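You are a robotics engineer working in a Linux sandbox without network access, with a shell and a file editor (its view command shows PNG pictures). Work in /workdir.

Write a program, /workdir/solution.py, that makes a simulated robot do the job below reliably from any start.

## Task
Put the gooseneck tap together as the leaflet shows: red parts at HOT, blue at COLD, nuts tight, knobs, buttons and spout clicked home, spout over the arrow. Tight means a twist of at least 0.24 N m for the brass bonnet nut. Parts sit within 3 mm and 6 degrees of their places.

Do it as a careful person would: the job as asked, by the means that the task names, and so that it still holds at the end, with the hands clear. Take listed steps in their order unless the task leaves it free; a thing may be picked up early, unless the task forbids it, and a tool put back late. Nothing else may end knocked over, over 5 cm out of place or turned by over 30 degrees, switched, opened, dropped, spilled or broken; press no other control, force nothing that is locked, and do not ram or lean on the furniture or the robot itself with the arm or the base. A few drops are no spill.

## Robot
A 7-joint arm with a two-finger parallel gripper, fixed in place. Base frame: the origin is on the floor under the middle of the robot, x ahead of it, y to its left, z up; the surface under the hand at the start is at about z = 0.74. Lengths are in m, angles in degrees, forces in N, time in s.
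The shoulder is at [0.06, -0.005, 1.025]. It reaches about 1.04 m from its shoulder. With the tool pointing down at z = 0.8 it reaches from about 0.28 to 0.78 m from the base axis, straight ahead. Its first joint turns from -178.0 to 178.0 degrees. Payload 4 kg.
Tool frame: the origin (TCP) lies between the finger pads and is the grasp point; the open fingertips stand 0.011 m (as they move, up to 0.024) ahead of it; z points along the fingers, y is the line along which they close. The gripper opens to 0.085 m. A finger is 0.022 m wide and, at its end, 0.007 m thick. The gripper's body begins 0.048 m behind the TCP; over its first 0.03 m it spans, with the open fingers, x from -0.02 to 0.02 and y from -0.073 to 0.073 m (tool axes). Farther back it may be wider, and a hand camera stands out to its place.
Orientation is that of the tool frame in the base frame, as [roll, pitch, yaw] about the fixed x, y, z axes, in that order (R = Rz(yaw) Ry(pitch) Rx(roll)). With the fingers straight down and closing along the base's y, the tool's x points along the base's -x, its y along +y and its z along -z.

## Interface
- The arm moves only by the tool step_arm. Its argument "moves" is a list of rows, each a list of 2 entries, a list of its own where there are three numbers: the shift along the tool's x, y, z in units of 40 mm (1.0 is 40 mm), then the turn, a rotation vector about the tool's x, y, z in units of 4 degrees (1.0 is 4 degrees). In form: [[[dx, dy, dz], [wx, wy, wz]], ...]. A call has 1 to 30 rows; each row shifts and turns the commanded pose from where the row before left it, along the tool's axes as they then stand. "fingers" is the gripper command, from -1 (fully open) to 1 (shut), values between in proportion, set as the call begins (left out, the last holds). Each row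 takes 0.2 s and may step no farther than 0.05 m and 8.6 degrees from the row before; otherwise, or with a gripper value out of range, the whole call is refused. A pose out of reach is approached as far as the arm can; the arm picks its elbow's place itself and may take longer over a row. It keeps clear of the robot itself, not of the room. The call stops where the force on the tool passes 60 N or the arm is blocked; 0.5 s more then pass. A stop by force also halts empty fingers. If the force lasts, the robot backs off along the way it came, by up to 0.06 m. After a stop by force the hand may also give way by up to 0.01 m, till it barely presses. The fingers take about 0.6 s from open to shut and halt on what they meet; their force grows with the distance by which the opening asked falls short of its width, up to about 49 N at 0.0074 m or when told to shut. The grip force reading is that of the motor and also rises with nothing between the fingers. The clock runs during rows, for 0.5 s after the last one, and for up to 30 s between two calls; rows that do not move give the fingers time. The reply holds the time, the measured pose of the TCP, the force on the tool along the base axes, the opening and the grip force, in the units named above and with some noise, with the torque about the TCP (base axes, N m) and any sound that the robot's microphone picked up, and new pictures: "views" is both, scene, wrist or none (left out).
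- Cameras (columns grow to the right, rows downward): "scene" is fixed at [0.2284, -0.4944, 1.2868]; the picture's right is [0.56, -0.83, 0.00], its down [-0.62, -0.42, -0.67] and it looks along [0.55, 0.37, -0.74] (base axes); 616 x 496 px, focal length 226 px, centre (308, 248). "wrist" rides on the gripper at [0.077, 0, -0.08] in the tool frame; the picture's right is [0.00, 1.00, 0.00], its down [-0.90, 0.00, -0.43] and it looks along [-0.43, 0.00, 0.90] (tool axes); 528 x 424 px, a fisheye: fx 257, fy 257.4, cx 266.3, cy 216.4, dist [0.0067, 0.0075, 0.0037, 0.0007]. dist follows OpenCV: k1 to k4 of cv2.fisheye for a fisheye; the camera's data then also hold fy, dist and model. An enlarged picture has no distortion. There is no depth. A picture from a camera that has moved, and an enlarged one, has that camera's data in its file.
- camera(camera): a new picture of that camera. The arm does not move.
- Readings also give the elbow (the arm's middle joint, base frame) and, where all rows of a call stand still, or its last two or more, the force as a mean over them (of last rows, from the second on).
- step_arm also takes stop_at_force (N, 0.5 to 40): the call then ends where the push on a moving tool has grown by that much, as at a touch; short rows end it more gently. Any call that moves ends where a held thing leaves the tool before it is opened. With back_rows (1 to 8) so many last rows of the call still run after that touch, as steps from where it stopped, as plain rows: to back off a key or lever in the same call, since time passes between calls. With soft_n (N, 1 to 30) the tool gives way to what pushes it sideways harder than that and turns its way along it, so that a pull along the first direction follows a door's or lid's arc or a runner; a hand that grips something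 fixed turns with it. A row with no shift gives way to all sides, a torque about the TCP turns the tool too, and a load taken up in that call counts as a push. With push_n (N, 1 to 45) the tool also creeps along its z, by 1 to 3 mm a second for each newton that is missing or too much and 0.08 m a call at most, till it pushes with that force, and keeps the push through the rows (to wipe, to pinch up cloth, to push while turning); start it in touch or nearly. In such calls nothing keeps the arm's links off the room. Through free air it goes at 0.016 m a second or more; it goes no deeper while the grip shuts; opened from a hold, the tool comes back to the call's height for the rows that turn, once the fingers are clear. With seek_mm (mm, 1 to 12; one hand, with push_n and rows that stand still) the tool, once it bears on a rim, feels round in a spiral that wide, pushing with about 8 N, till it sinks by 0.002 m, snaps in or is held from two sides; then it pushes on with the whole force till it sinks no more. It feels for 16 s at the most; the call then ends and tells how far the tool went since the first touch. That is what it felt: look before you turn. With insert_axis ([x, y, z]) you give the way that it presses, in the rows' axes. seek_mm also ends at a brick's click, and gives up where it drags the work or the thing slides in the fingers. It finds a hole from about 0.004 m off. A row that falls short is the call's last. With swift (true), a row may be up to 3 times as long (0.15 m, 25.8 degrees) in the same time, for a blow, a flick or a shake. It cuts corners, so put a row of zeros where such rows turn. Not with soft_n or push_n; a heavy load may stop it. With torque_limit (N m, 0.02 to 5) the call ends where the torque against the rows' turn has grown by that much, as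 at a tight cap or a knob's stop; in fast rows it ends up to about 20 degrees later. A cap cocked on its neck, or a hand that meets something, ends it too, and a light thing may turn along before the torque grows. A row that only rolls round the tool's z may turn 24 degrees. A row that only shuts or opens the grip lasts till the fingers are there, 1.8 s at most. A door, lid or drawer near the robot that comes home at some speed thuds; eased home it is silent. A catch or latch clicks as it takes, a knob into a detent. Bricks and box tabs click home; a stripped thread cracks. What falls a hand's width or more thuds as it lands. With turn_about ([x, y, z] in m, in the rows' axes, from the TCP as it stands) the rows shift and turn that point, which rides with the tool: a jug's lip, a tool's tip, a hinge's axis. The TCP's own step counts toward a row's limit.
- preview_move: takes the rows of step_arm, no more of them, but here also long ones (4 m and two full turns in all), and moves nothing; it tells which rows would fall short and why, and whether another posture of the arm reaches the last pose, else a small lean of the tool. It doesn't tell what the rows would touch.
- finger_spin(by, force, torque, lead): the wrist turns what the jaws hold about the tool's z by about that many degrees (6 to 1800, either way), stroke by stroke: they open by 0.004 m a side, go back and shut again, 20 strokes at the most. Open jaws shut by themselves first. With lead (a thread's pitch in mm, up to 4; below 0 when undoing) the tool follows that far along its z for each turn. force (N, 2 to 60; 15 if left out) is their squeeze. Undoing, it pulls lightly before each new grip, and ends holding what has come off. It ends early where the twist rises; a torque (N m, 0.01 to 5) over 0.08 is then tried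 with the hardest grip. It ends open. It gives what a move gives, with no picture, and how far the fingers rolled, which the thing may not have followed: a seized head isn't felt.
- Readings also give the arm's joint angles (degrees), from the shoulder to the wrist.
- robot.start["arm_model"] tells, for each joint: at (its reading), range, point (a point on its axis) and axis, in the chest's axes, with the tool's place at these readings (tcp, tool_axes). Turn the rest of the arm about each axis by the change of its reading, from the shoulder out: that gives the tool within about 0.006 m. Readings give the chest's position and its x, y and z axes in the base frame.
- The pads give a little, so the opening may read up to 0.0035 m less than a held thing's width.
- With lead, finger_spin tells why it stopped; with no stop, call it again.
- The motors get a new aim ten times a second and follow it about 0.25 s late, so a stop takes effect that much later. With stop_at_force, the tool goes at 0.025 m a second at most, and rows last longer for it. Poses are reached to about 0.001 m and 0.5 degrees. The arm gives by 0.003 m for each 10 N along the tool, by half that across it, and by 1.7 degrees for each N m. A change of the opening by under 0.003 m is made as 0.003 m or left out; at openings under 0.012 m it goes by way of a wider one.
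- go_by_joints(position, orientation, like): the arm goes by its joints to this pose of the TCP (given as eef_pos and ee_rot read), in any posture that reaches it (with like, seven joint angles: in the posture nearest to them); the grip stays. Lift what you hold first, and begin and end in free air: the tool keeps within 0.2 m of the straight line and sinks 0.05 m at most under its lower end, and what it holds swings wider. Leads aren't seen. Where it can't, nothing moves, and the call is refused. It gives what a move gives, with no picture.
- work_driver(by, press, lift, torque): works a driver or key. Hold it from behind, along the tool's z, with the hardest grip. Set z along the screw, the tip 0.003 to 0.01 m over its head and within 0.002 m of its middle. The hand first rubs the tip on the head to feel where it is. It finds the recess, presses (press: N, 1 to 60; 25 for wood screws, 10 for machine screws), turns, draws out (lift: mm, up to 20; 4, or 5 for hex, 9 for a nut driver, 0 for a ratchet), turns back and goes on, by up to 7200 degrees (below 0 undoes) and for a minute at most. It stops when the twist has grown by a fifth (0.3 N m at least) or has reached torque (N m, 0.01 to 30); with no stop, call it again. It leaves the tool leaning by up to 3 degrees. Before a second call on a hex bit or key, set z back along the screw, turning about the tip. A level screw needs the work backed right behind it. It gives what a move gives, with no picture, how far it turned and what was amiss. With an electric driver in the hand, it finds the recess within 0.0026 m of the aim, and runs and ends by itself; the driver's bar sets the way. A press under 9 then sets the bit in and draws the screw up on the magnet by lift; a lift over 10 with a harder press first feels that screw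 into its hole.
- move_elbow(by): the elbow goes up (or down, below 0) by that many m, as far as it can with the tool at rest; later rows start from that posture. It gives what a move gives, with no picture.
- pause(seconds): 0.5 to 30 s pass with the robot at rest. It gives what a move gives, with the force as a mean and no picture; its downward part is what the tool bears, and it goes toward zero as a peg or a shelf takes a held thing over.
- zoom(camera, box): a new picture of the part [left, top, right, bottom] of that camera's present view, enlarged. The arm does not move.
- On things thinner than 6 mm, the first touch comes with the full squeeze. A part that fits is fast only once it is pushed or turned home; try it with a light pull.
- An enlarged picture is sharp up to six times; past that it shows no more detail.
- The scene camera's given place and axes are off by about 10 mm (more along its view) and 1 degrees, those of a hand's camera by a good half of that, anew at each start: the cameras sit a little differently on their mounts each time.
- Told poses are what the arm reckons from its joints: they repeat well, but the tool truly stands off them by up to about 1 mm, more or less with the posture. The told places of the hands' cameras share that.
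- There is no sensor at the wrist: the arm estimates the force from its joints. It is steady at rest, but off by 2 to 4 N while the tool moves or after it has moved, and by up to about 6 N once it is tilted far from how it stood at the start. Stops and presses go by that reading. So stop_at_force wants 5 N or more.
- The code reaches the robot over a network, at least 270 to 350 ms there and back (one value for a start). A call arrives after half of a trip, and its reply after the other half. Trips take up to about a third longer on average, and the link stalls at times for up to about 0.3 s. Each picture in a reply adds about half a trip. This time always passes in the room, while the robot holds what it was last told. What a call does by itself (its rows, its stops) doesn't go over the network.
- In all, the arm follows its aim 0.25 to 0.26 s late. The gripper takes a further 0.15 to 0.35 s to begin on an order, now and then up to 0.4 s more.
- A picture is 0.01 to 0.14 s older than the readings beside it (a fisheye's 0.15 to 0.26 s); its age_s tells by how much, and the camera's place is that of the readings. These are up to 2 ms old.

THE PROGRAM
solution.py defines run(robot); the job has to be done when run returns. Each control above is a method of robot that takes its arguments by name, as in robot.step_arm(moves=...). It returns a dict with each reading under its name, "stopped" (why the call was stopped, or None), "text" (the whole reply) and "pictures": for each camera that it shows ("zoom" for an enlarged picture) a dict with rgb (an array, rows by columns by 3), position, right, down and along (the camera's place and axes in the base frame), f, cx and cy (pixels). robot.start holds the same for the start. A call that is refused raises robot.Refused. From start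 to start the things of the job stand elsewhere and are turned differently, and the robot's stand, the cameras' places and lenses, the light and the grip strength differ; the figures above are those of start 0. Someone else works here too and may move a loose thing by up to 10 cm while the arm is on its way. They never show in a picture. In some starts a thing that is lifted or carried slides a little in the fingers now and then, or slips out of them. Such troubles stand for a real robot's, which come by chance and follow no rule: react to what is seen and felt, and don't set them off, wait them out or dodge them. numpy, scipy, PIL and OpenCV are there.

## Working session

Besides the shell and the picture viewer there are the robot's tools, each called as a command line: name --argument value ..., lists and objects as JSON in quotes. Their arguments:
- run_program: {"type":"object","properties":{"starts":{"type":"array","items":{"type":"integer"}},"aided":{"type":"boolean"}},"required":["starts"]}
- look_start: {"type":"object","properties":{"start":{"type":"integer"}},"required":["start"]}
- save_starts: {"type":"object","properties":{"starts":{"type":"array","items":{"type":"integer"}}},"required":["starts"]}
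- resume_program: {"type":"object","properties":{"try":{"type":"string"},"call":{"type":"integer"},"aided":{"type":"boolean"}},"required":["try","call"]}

Start 0 reads:
clock: 0.0
eef_pos: [0.45, -0.0948, 1.0986]
ee_rot: [180.0, -0.1, -180.0]
wrist_force: [0.0, 0.0, 0.0]
wrist_torque: [0.0, 0.0, 0.0]
opening: 0.0851
gripper_force: 0.1
joint angles: [-0.4, 12.1, 17.4, 83.4, -3.5, 85.1, -162.3]
elbow: [0.15, -0.006, 1.4358]
chest position: [0.0, 0.0001, 1.025]
chest axes: [[1.0, 0.0004, 0.0], [-0.0004, 1.0, 0.0], [0.0, 0.0, 1.0]]
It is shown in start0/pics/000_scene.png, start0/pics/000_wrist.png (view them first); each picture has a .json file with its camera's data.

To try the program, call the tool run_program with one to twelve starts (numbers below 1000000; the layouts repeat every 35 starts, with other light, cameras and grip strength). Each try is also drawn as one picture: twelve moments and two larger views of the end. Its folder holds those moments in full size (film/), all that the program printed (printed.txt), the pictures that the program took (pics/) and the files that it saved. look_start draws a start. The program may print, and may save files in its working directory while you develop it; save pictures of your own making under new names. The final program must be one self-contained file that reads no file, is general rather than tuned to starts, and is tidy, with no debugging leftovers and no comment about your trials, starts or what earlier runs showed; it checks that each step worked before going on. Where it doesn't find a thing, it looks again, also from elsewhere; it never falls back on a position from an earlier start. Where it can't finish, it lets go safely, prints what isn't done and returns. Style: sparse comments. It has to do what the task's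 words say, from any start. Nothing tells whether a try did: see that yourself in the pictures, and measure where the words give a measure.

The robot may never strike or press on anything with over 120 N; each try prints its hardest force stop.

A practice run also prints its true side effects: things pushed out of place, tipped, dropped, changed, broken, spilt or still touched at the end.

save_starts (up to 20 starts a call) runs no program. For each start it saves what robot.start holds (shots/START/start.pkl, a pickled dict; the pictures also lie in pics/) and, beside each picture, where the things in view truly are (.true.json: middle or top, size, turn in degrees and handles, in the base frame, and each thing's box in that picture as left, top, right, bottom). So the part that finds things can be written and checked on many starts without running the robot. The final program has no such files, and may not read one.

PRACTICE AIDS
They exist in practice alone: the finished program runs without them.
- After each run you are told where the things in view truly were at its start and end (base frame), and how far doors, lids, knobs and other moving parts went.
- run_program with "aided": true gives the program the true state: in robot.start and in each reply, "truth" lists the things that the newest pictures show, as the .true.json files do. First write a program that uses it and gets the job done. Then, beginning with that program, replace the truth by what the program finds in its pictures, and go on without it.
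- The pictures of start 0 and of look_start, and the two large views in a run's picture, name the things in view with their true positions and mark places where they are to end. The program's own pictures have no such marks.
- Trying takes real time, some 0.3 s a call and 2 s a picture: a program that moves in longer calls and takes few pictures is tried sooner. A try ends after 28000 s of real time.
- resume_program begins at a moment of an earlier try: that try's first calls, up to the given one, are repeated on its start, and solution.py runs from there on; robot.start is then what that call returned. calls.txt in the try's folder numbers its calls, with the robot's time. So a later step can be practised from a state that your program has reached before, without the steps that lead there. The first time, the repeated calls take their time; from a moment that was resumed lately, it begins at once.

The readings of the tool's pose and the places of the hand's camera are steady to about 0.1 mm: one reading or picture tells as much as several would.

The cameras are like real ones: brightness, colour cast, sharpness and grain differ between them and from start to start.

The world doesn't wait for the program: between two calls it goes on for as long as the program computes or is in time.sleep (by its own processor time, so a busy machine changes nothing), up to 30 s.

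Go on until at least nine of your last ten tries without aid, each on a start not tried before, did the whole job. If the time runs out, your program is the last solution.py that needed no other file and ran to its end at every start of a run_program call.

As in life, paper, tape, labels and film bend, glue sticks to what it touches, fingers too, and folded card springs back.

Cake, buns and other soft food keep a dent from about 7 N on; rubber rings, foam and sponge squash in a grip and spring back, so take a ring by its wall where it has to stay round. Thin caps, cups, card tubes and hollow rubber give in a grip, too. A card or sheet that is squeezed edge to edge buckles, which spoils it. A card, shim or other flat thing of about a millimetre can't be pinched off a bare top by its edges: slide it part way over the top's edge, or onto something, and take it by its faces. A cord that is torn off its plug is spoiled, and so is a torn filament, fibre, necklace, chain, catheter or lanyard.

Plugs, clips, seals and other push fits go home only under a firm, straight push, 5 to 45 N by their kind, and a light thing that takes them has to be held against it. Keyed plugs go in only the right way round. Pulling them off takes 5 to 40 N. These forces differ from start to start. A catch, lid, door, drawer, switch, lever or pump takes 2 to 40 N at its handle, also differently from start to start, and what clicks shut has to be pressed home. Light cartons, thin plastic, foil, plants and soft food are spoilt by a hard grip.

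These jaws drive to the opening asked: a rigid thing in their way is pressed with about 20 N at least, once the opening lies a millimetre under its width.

```bash
cd /workdir; ls -laR . | head -50; cat start0/pics/*.json; nproc; free -g; python3 -c "import cv2, scipy, numpy; print(cv2.__version__, scipy.__version__, numpy.__version__)"; pip list 2>/dev/null
```

```text
.:
total 16
drwxr-xr-x  4 agent agent 4096 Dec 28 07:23 .
drwxr-xr-x 22 root  root  4096 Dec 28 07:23 ..
drwxr-xr-x  2 agent agent 4096 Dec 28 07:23 pics
drwxr-xr-x  3 agent agent 4096 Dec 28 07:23 start0

./pics:
total 8
drwxr-xr-x 2 agent agent 4096 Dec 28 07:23 .
drwxr-xr-x 4 agent agent 4096 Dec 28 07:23 ..

./start0:
total 12
drwxr-xr-x 3 agent agent 4096 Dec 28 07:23 .
drwxr-xr-x 4 agent agent 4096 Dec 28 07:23 ..
drwxr-xr-x 2 agent agent 4096 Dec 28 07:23 pics

./start0/pics:
total 744
drwxr-xr-x 2 agent agent   4096 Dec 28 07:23 .
drwxr-xr-x 3 agent agent   4096 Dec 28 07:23 ..
-rw-r--r-- 1 agent agent    199 Jan  1  1970 000_scene.json
-rw-r--r-- 1 agent agent 423912 Jan  1  1970 000_scene.png
-rw-r--r-- 1 agent agent    269 Jan  1  1970 000_wrist.json
-rw-r--r-- 1 agent agent 315768 Jan  1  1970 000_wrist.png
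{"position": [0.2284, -0.4944, 1.2868], "right": [0.5598, -0.8286, 0.0], "down": [-0.6167, -0.4166, -0.6679], "along": [0.5535, 0.3739, -0.7442], "f": 226.4, "cx": 308.0, "cy": 248.0, "age_s": 0.048}{"position": [0.3724, -0.0947, 1.18], "right": [-0.0009, 1.0, 0.0011], "down": [0.9038, 0.0004, 0.4279], "along": [0.4279, 0.0013, -0.9038], "f": 257.0, "cx": 266.3, "cy": 216.4, "fy": 257.4, "dist": [0.0067, 0.0075, 0.0037, 0.0007], "model": "fisheye", "age_s": 0.239}2
               total        used        free      shared  buff/cache   available
Mem:               3           0           3           0           0           3
Swap:              0           0           0
4.12.0 1.16.1 2.3.5
```

View /workdir/start0/pics/000_scene.png

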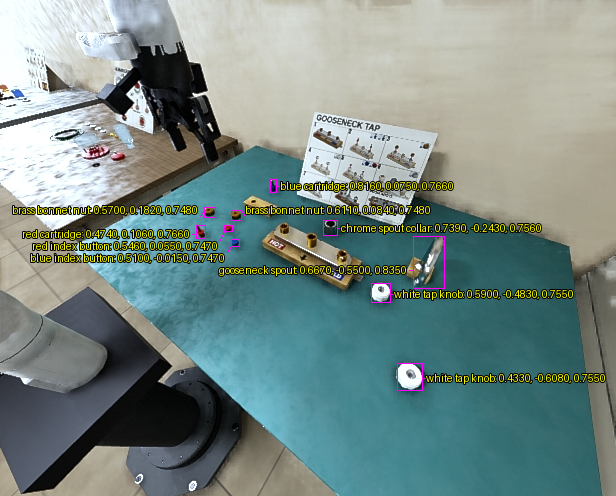

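View /workdir/start0/pics/000_wrist.png

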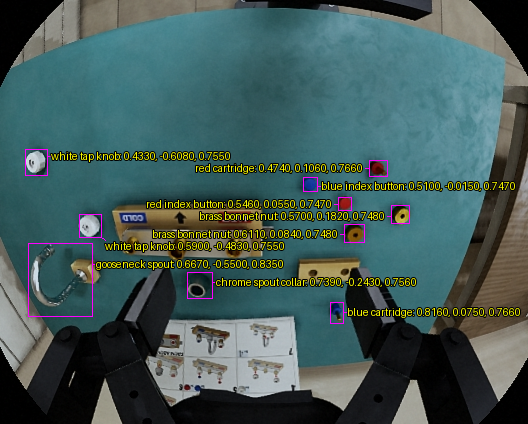

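```bash
cd /workdir; cat > solution.py <<'E'
import numpy as np, pickle
from PIL import Image
def run(robot):
    print({k:v for k,v in robot.start.items() if k!='pictures'})
    for i,b in enumerate([[290,100,450,225],[305,110,375,165],[365,120,440,175],[295,150,365,205],[355,160,430,220],[250,210,370,300],[390,225,460,300],[185,170,290,255]]):
        r=robot.zoom(camera='scene',box=b)
        print(r['text'])
        p=r['pictures']['zoom']
        print({k:v for k,v in p.items() if k!='rgb'},p['rgb'].shape)
        Image.fromarray(p['rgb']).save(f'z{i}.png')
E
```

```text
(no output)
```

run_program --starts '[0]' --aided true

```text
start 0: the program ran to its end; ended at 5 s after 8 calls; force stops 0; side effects: none; picture: runs/001_start0/film.png
truly, at the start (base frame, m): red cartridge middle [0.474, 0.106, 0.766], turned 160.0 degrees; blue cartridge middle [0.816, 0.075, 0.766], turned -67.0 degrees; chrome spout collar middle [0.739, -0.243, 0.756], turned 83.0 degrees; brass bonnet nut middle [0.57, 0.182, 0.748], turned -159.0 degrees; brass bonnet nut middle [0.611, 0.084, 0.748], turned 141.0 degrees; white tap knob middle [0.59, -0.483, 0.755], turned -81.0 degrees; white tap knob middle [0.433, -0.608, 0.755], turned 152.0 degrees; red index button middle [0.546, 0.055, 0.747], turned 90.0 degrees; blue index button middle [0.51, -0.015, 0.747], turned -134.0 degrees; gooseneck spout middle [0.667, -0.55, 0.835], turned -90.0 degrees
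truly, at the end (base frame, m): red cartridge middle [0.474, 0.106, 0.766], turned 160.0 degrees; blue cartridge middle [0.816, 0.075, 0.766], turned -67.0 degrees; chrome spout collar middle [0.739, -0.243, 0.756], turned 83.0 degrees; brass bonnet nut middle [0.57, 0.182, 0.748], turned -159.0 degrees; brass bonnet nut middle [0.611, 0.084, 0.748], turned 141.0 degrees; white tap knob middle [0.59, -0.483, 0.755], turned -81.0 degrees; white tap knob middle [0.433, -0.608, 0.755], turned 152.0 degrees; red index button middle [0.546, 0.055, 0.747], turned 90.0 degrees; blue index button middle [0.51, -0.015, 0.747], turned -134.0 degrees; gooseneck spout middle [0.667, -0.55, 0.835], turned -90.0 degrees
 [0.45, -0.095, 0.074], 'tool_axes': [[-1.0, -0.0005, 0.0017], [-0.0005, 1.0, -0.0005], [-0.0017, -0.0005, -1.0]]}}
3.85 times; it has an f, cx and cy of its own
{'position': array([ 0.2284, -0.4944,  1.2868]), 'right': array([ 0.5598, -0.8286,  0.    ]), 'down': array([-0.6167, -0.4166, -0.6679]), 'along': array([ 0.5535,  0.3739, -0.7442]), 'f': 871.5, 'cx': 69.3, 'cy': 577.2, 'age_s': 0.084} (496, 616, 3)
8.80 times; it has an f, cx and cy of its own
{'position': array([ 0.2284, -0.4944,  1.2868]), 'right': array([ 0.5598, -0.8286,  0.    ]), 'down': array([-0.6167, -0.4166, -0.6679]), 'along': array([ 0.5535,  0.3739, -0.7442]), 'f': 1991.9, 'cx': 26.4, 'cy': 1220.4, 'age_s': 0.093} (496, 616, 3)
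8.21 times; it has an f, cx and cy of its own
{'position': array([ 0.2284, -0.4944,  1.2868]), 'right': array([ 0.5598, -0.8286,  0.    ]), 'down': array([-0.6167, -0.4166, -0.6679]), 'along': array([ 0.5535,  0.3739, -0.7442]), 'f': 1859.1, 'cx': -468.2, 'cy': 1073.4, 'age_s': 0.093} (496, 616, 3)
8.80 times; it has an f, cx and cy of its own
{'position': array([ 0.2284, -0.4944,  1.2868]), 'right': array([ 0.5598, -0.8286,  0.    ]), 'down': array([-0.6167, -0.4166, -0.6679]), 'along': array([ 0.5535,  0.3739, -0.7442]), 'f': 1991.9, 'cx': 114.4, 'cy': 868.4, 'age_s': 0.082} (496, 616, 3)
8.21 times; it has an f, cx and cy of its own
{'position': array([ 0.2284, -0.4944,  1.2868]), 'right': array([ 0.5598, -0.8286,  0.    ]), 'down': array([-0.6167, -0.4166, -0.6679]), 'along': array([ 0.5535,  0.3739, -0.7442]), 'f': 1859.1, 'cx': -386.0, 'cy': 724.4, 'age_s': 0.081} (496, 616, 3)
5.13 times; it has an f, cx and cy of its own
{'position': array([ 0.2284, -0.4944,  1.2868]), 'right': array([ 0.5598, -0.8286,  0.    ]), 'down': array([-0.6167, -0.4166, -0.6679]), 'along': array([ 0.5535,  0.3739, -0.7442]), 'f': 1161.9, 'cx': 297.7, 'cy': 212.1, 'age_s': 0.1} (496, 616, 3)
6.61 times; it has an f, cx and cy of its own
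{'position': array([ 0.2284, -0.4944,  1.2868]), 'right': array([ 0.5598, -0.8286,  0.    ]), 'down': array([-0.6167, -0.4166, -0.6679]), 'along': array([ 0.5535,  0.3739, -0.7442]), 'f': 1496.9, 'cx': -465.8, 'cy': 152.1, 'age_s': 0.043} (496, 616, 3)
5.83 times; it has an f, cx and cy of its own
{'position': array([ 0.2284, -0.4944,  1.2868]), 'right': array([ 0.5598, -0.8286,  0.    ]), 'down': array([-0.6167, -0.4166, -0.6679]), 'along': array([ 0.5535,  0.3739, -0.7442]), 'f': 1320.8, 'cx': 719.4, 'cy': 455.2, 'age_s': 0.062} (496, 616, 3)
```

save_starts --starts '[0,1,2,3,4,5,6,7,8,9,10,11,12,13,14,15,16,17,18,19]'

```text
shots/0: start.pkl, pics/000_scene.true.json, pics/000_wrist.true.json
shots/1: start.pkl, pics/000_scene.true.json, pics/000_wrist.true.json
shots/2: start.pkl, pics/000_scene.true.json, pics/000_wrist.true.json
shots/3: start.pkl, pics/000_scene.true.json, pics/000_wrist.true.json
shots/4: start.pkl, pics/000_scene.true.json, pics/000_wrist.true.json
shots/5: start.pkl, pics/000_scene.true.json, pics/000_wrist.true.json
shots/6: start.pkl, pics/000_scene.true.json, pics/000_wrist.true.json
shots/7: start.pkl, pics/000_scene.true.json, pics/000_wrist.true.json
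shots/8: start.pkl, pics/000_scene.true.json, pics/000_wrist.true.json
shots/9: start.pkl, pics/000_scene.true.json, pics/000_wrist.true.json
shots/10: start.pkl, pics/000_scene.true.json, pics/000_wrist.true.json
shots/11: start.pkl, pics/000_scene.true.json, pics/000_wrist.true.json
shots/12: start.pkl, pics/000_scene.true.json, pics/000_wrist.true.json
shots/13: start.pkl, pics/000_scene.true.json, pics/000_wrist.true.json
shots/14: start.pkl, pics/000_scene.true.json, pics/000_wrist.true.json
shots/15: start.pkl, pics/000_scene.true.json, pics/000_wrist.true.json
shots/16: start.pkl, pics/000_scene.true.json, pics/000_wrist.true.json
shots/17: start.pkl, pics/000_scene.true.json, pics/000_wrist.true.json
shots/18: start.pkl, pics/000_scene.true.json, pics/000_wrist.true.json
shots/19: start.pkl, pics/000_scene.true.json, pics/000_wrist.true.json
```

```bash
cd /workdir; ls -R runs/001_start0 | head -50; head -c 6000 runs/001_start0/printed.txt; echo; cat shots/0/pics/000_wrist.true.json; cat runs/001_start0/calls.txt
```

```text
runs/001_start0:
calls.txt
film
film.png
pics
printed.txt
solution.py
z0.png
z1.png
z2.png
z3.png
z4.png
z5.png
z6.png
z7.png

runs/001_start0/film:
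00_0s.png
01_0s.png
02_0s.png
03_0s.png
04_0s.png
05_0s.png
06_5s.png
07_5s.png
08_5s.png
09_5s.png
10_5s.png
11_5s.png

runs/001_start0/pics:
000_scene.json
000_scene.png
000_wrist.json
000_wrist.png
001_zoom.json
001_zoom.png
002_zoom.json
002_zoom.png
003_zoom.json
003_zoom.png
004_zoom.json
004_zoom.png
005_zoom.json
005_zoom.png
006_zoom.json
006_zoom.png
007_zoom.json
007_zoom.png
008_zoom.json
{'stopped': None, 'text': 'clock: 0.0\neef_pos: [0.45, -0.0948, 1.0986]\nee_rot: [180.0, -0.1, -180.0]\nwrist_force: [0.0, 0.0, 0.0]\nwrist_torque: [0.0, 0.0, 0.0]\nopening: 0.0851\ngripper_force: 0.1\njoint angles: [-0.4, 12.1, 17.4, 83.4, -3.5, 85.1, -162.3]\nelbow: [0.15, -0.006, 1.4358]\nchest position: [0.0, 0.0001, 1.025]\nchest axes: [[1.0, 0.0004, 0.0], [-0.0004, 1.0, 0.0], [0.0, 0.0, 1.0]]', 'clock': 0.0, 'eef_pos': [0.45, -0.0948, 1.0986], 'ee_rot': [180.0, -0.1, -180.0], 'wrist_force': [0.0, 0.0, 0.0], 'wrist_torque': [0.0, 0.0, 0.0], 'opening': 0.0851, 'gripper_force': 0.1, 'joint angles': [-0.4, 12.1, 17.4, 83.4, -3.5, 85.1, -162.3], 'elbow': [0.15, -0.006, 1.4358], 'chest position': [0.0, 0.0001, 1.025], 'chest axes': [[1.0, 0.0004, 0.0], [-0.0004, 1.0, 0.0], [0.0, 0.0, 1.0]], 'truth': [{'name': 'red cartridge', 'centre': [0.474, 0.106, 0.766], 'size': [0.024, 0.024, 0.052], 'yaw': 160.0, 'tilt': 0, 'foot_top_z': [0.74, 0.792]}, {'name': 'blue cartridge', 'centre': [0.816, 0.075, 0.766], 'size': [0.024, 0.024, 0.052], 'yaw': -67.0, 'tilt': 0, 'foot_top_z': [0.74, 0.792]}, {'name': 'chrome spout collar', 'centre': [0.739, -0.243, 0.756], 'size': [0.05, 0.05, 0.032], 'yaw': 83.0, 'tilt': 0, 'foot_top_z': [0.74, 0.772]}, {'name': 'brass bonnet nut', 'centre': [0.57, 0.182, 0.748], 'size': [0.036, 0.036, 0.017], 'yaw': -159.0, 'tilt': 0, 'foot_top_z': [0.74, 0.757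]}, {'name': 'brass bonnet nut', 'centre': [0.611, 0.084, 0.748], 'size': [0.036, 0.036, 0.017], 'yaw': 141.0, 'tilt': 0, 'foot_top_z': [0.74, 0.757]}, {'name': 'white tap knob', 'centre': [0.59, -0.483, 0.755], 'size': [0.046, 0.046, 0.031], 'yaw': -81.0, 'tilt': 0, 'foot_top_z': [0.74, 0.771]}, {'name': 'white tap knob', 'centre': [0.433, -0.608, 0.755], 'size': [0.046, 0.046, 0.031], 'yaw': 152.0, 'tilt': 0, 'foot_top_z': [0.74, 0.771]}, {'name': 'red index button', 'centre': [0.546, 0.055, 0.747], 'size': [0.024, 0.024, 0.015], 'yaw': 90.0, 'tilt': 0, 'foot_top_z': [0.74, 0.755]}, {'name': 'blue index button', 'centre': [0.51, -0.015, 0.747], 'size': [0.024, 0.024, 0.015], 'yaw': -134.0, 'tilt': 0, 'foot_top_z': [0.74, 0.755]}, {'name': 'gooseneck spout', 'centre': [0.667, -0.55, 0.835], 'size': [0.036, 0.139, 0.181], 'yaw': -90.0, 'tilt': 1, 'foot_top_z': [0.743, 0.927]}], 'arm_model': {'at': [-0.36, 12.11, 17.36, 83.39, -3.55, 85.13, -162.31], 'range': [[-175.0, 175.0], [-126.0, 126.0], [-175.0, 175.0], [2.0, 145.0], [-175.0, 175.0], [-117.0, 117.0], [-175.0, 175.0]], 'point': [[0.06, 0.0, -0.1284], [0.06, -0.0054, 0.0], [0.1041, -0.012, 0.2057], [0.1501, -0.0062, 0.411], [0.3498, -0.0632, 0.3926], [0.4504, -0.095, 0.3835], [0.4502, -0.0949, 0.216]], 'axis': [[0.0, 0.0, 1.0], [0.0063, 1.0, 0.0], [-0.2098, 0.0013, -0.9778], [0.2977, 0.9526, -0.0626], [-0.9493, 0.3024, 0.0863], [0.3034, 0.9529, -0.001], [0.0017, 0.0005, 1.0]], 'slides': [False, False, False, False, False, False, False], 'tcp': [0.45, -0.095, 0.074], 'tool_axes': [[-1.0, -0.0005, 0.0017], [-0.0005, 1.0, -0.0005], [-0.0017, -0.0005, -1.0]]}}
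3.85 times; it has an f, cx and cy of its own
{'position': array([ 0.2284, -0.4944,  1.2868]), 'right': array([ 0.5598, -0.8286,  0.    ]), 'down': array([-0.6167, -0.4166, -0.6679]), 'along': array([ 0.5535,  0.3739, -0.7442]), 'f': 871.5, 'cx': 69.3, 'cy': 577.2, 'age_s': 0.084} (496, 616, 3)
8.80 times; it has an f, cx and cy of its own
{'position': array([ 0.2284, -0.4944,  1.2868]), 'right': array([ 0.5598, -0.8286,  0.    ]), 'down': array([-0.6167, -0.4166, -0.6679]), 'along': array([ 0.5535,  0.3739, -0.7442]), 'f': 1991.9, 'cx': 26.4, 'cy': 1220.4, 'age_s': 0.093} (496, 616, 3)
8.21 times; it has an f, cx and cy of its own
{'position': array([ 0.2284, -0.4944,  1.2868]), 'right': array([ 0.5598, -0.8286,  0.    ]), 'down': array([-0.6167, -0.4166, -0.6679]), 'along': array([ 0.5535,  0.3739, -0.7442]), 'f': 1859.1, 'cx': -468.2, 'cy': 1073.4, 'age_s': 0.093} (496, 616, 3)
8.80 times; it has an f, cx and cy of its own
{'position': array([ 0.2284, -0.4944,  1.2868]), 'right': array([ 0.5598, -0.8286,  0.    ]), 'down': array([-0.6167, -0.4166, -0.6679]), 'along': array([ 0.5535,  0.3739, -0.7442]), 'f': 1991.9, 'cx': 114.4, 'cy': 868.4, 'age_s': 0.082} (496, 616, 3)
8.21 times; it has an f, cx and cy of its own
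{'position': array([ 0.2284, -0.4944,  1.2868]), 'right': array([ 0.5598, -0.8286,  0.    ]), 'down': array([-0.6167, -0.4166, -0.6679]), 'along': array([ 0.5535,  0.3739, -0.7442]), 'f': 1859.1, 'cx': -386.0, 'cy': 724.4, 'age_s': 0.081} (496, 616, 3)
5.13 times; it has an f, cx and cy of its own
{'position': array([ 0.2284, -0.4944,  1.2868]), 'right': array([ 0.5598, -0.8286,  0.    ]), 'down': array([-0.6167, -0.4166, -0.6679]), 'along': array([ 0.5535,  0.3739, -0.7442]), 'f': 1161.9, 'cx': 297.7, 'cy': 212.1, 'age_s': 0.1} (496, 616, 3)
6.61 times; it has an f, cx and cy of its own
{'position': array([ 0.2284, -0.4944,  1.2868]), 'right': array([ 0.5598, -0.8286,  0.    ]), 'down': array([-0.6167, -0.4166, -0.6679]), 'along': array([ 0.5535,  0.3739, -0.7442]), 'f': 1496.9, 'cx': -465.8, 'cy': 152.1, 'age_s': 0.043} (496, 616, 3)
5.83 times; it has an f, cx and cy of its own
{'position': array([ 0.2284, -0.4944,  1.2868]), 'right': array([ 0.5598, -0.8286,  0.    ]), 'down': array([-0.6167, -0.4166, -0.6679]), 'along': array([ 0.5535,  0.3739, -0.7442]), 'f': 1320.8, 'cx': 719.4, 'cy': 455.2, 'age_s': 0.062} (496, 616, 3)

{"time_s": 0.0, "things": [{"name": "red cartridge", "centre": [0.474, 0.106, 0.766], "size": [0.024, 0.024, 0.052], "yaw": 160.0, "tilt": 0, "foot_top_z": [0.74, 0.792], "box": [369, 160, 387, 176]}, {"name": "blue cartridge", "centre": [0.816, 0.075, 0.766], "size": [0.024, 0.024, 0.052], "yaw": -67.0, "tilt": 0, "foot_top_z": [0.74, 0.792], "box": [330, 302, 343, 323]}, {"name": "chrome spout collar", "centre": [0.739, -0.243, 0.756], "size": [0.05, 0.05, 0.032], "yaw": 83.0, "tilt": 0, "foot_top_z": [0.74, 0.772], "box": [187, 272, 212, 298]}, {"name": "brass bonnet nut", "centre": [0.57, 0.182, 0.748], "size": [0.036, 0.036, 0.017], "yaw": -159.0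, "tilt": 0, "foot_top_z": [0.74, 0.757], "box": [391, 205, 409, 223]}, {"name": "brass bonnet nut", "centre": [0.611, 0.084, 0.748], "size": [0.036, 0.036, 0.017], "yaw": 141.0, "tilt": 0, "foot_top_z": [0.74, 0.757], "box": [344, 224, 364, 242]}, {"name": "white tap knob", "centre": [0.59, -0.483, 0.755], "size": [0.046, 0.046, 0.031], "yaw": -81.0, "tilt": 0, "foot_top_z": [0.74, 0.771], "box": [79, 214, 101, 237]}, {"name": "white tap knob", "centre": [0.433, -0.608, 0.755], "size": [0.046, 0.046, 0.031], "yaw": 152.0, "tilt": 0, "foot_top_z": [0.74, 0.771], "box": [25, 149, 47, 175]}, {"name": "red index button", "centre": [0.546, 0.055, 0.747], "size": [0.024, 0.024, 0.015], "yaw": 90.0, "tilt": 0, "foot_top_z": [0.74, 0.755], "box": [338, 197, 351, 210]}, {"name": "blue index button", "centre": [0.51, -0.015, 0.747], "size": [0.024, 0.024, 0.015], "yaw": -134.0, "tilt": 0, "foot_top_z": [0.74, 0.755], "box": [303, 177, 317, 191]}, {"name": "gooseneck spout", "centre": [0.667, -0.55, 0.835], "size": [0.036, 0.139, 0.181], "yaw": -90.0, "tilt": 1, "foot_top_z": [0.743, 0.927], "box": [28, 243, 92, 316]}]}1 0.2 s zoom
2 0.8 s zoom
3 1.4 s zoom
4 2.0 s zoom
5 2.6 s zoom
6 3.2 s zoom
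7 3.8 s zoom
8 4.4 s zoom
```

View /workdir/runs/001_start0/z0.png

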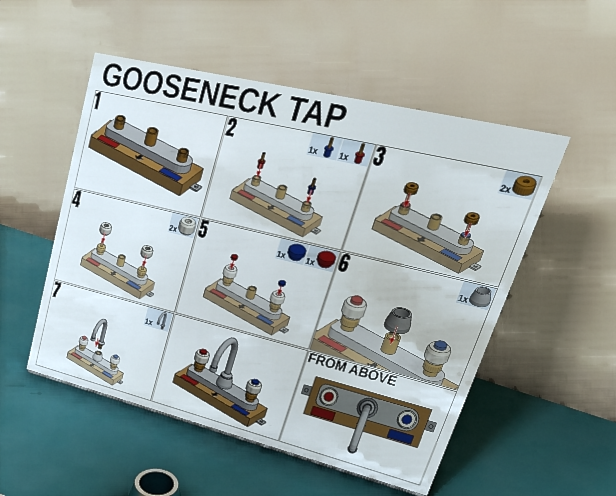

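View /workdir/runs/001_start0/z5.png

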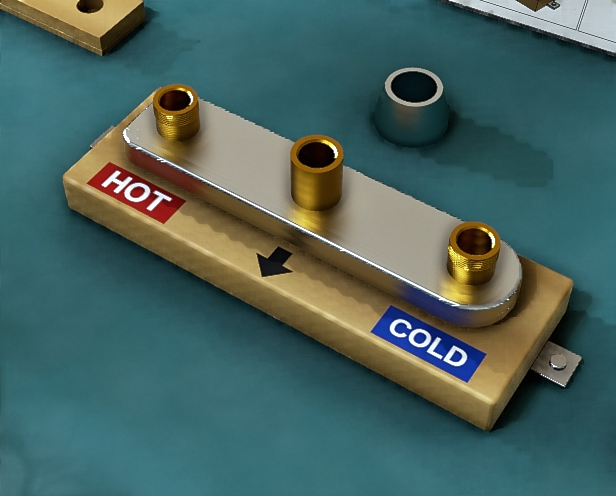

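View /workdir/runs/001_start0/z6.png

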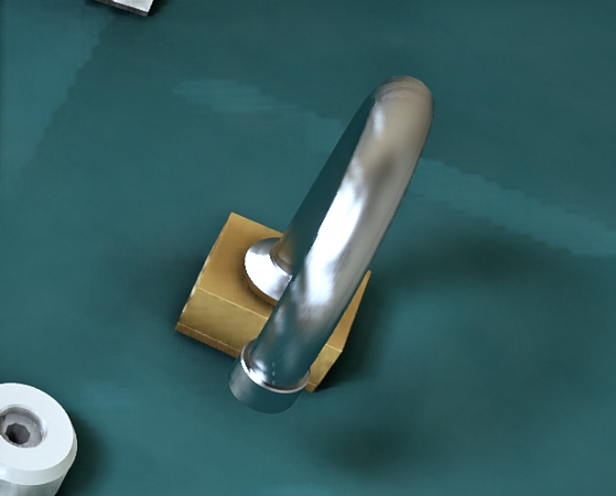

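View /workdir/runs/001_start0/z7.png

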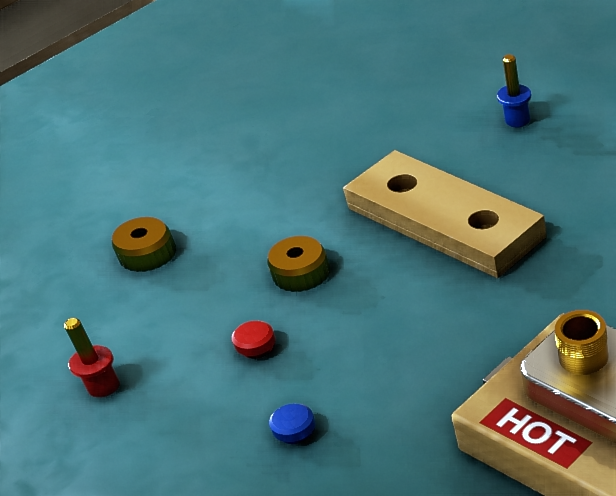

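```bash
cd /workdir; ls shots/1 shots/1/pics; cat > mont.py <<'E'
import sys,cv2,numpy as np
def mont(files,out,cols=3,scale=1.0):
    ims=[cv2.imread(f) if isinstance(f,str) else f for f in files]
    h=max(i.shape[0] for i in ims); w=max(i.shape[1] for i in ims)
    rows=(len(ims)+cols-1)//cols
    M=np.zeros((rows*h,cols*w,3),np.uint8)
    for k,i in enumerate(ims):
        M[k//cols*h:k//cols*h+i.shape[0],k%cols*w:k%cols*w+i.shape[1]]=i
    if scale!=1: M=cv2.resize(M,None,fx=scale,fy=scale,interpolation=cv2.INTER_AREA if scale<1 else cv2.INTER_CUBIC)
    cv2.imwrite(out,M)
if __name__=='__main__':
    mont(sys.argv[4:],sys.argv[1],int(sys.argv[2]),float(sys.argv[3]))
E
mkdir -p tmp; python3 mont.py tmp/a.png 3 1 shots/{1,2,3,4,5,6,7,8,9}/pics/000_wrist.png;  python3 mont.py tmp/b.png 3 0.9 shots/{1,2,3,4,5,6,7,8,9}/pics/000_scene.png
```

```text
shots/1:
pics
start.pkl

shots/1/pics:
000_scene.json
000_scene.png
000_scene.true.json
000_wrist.json
000_wrist.png
000_wrist.true.json
```

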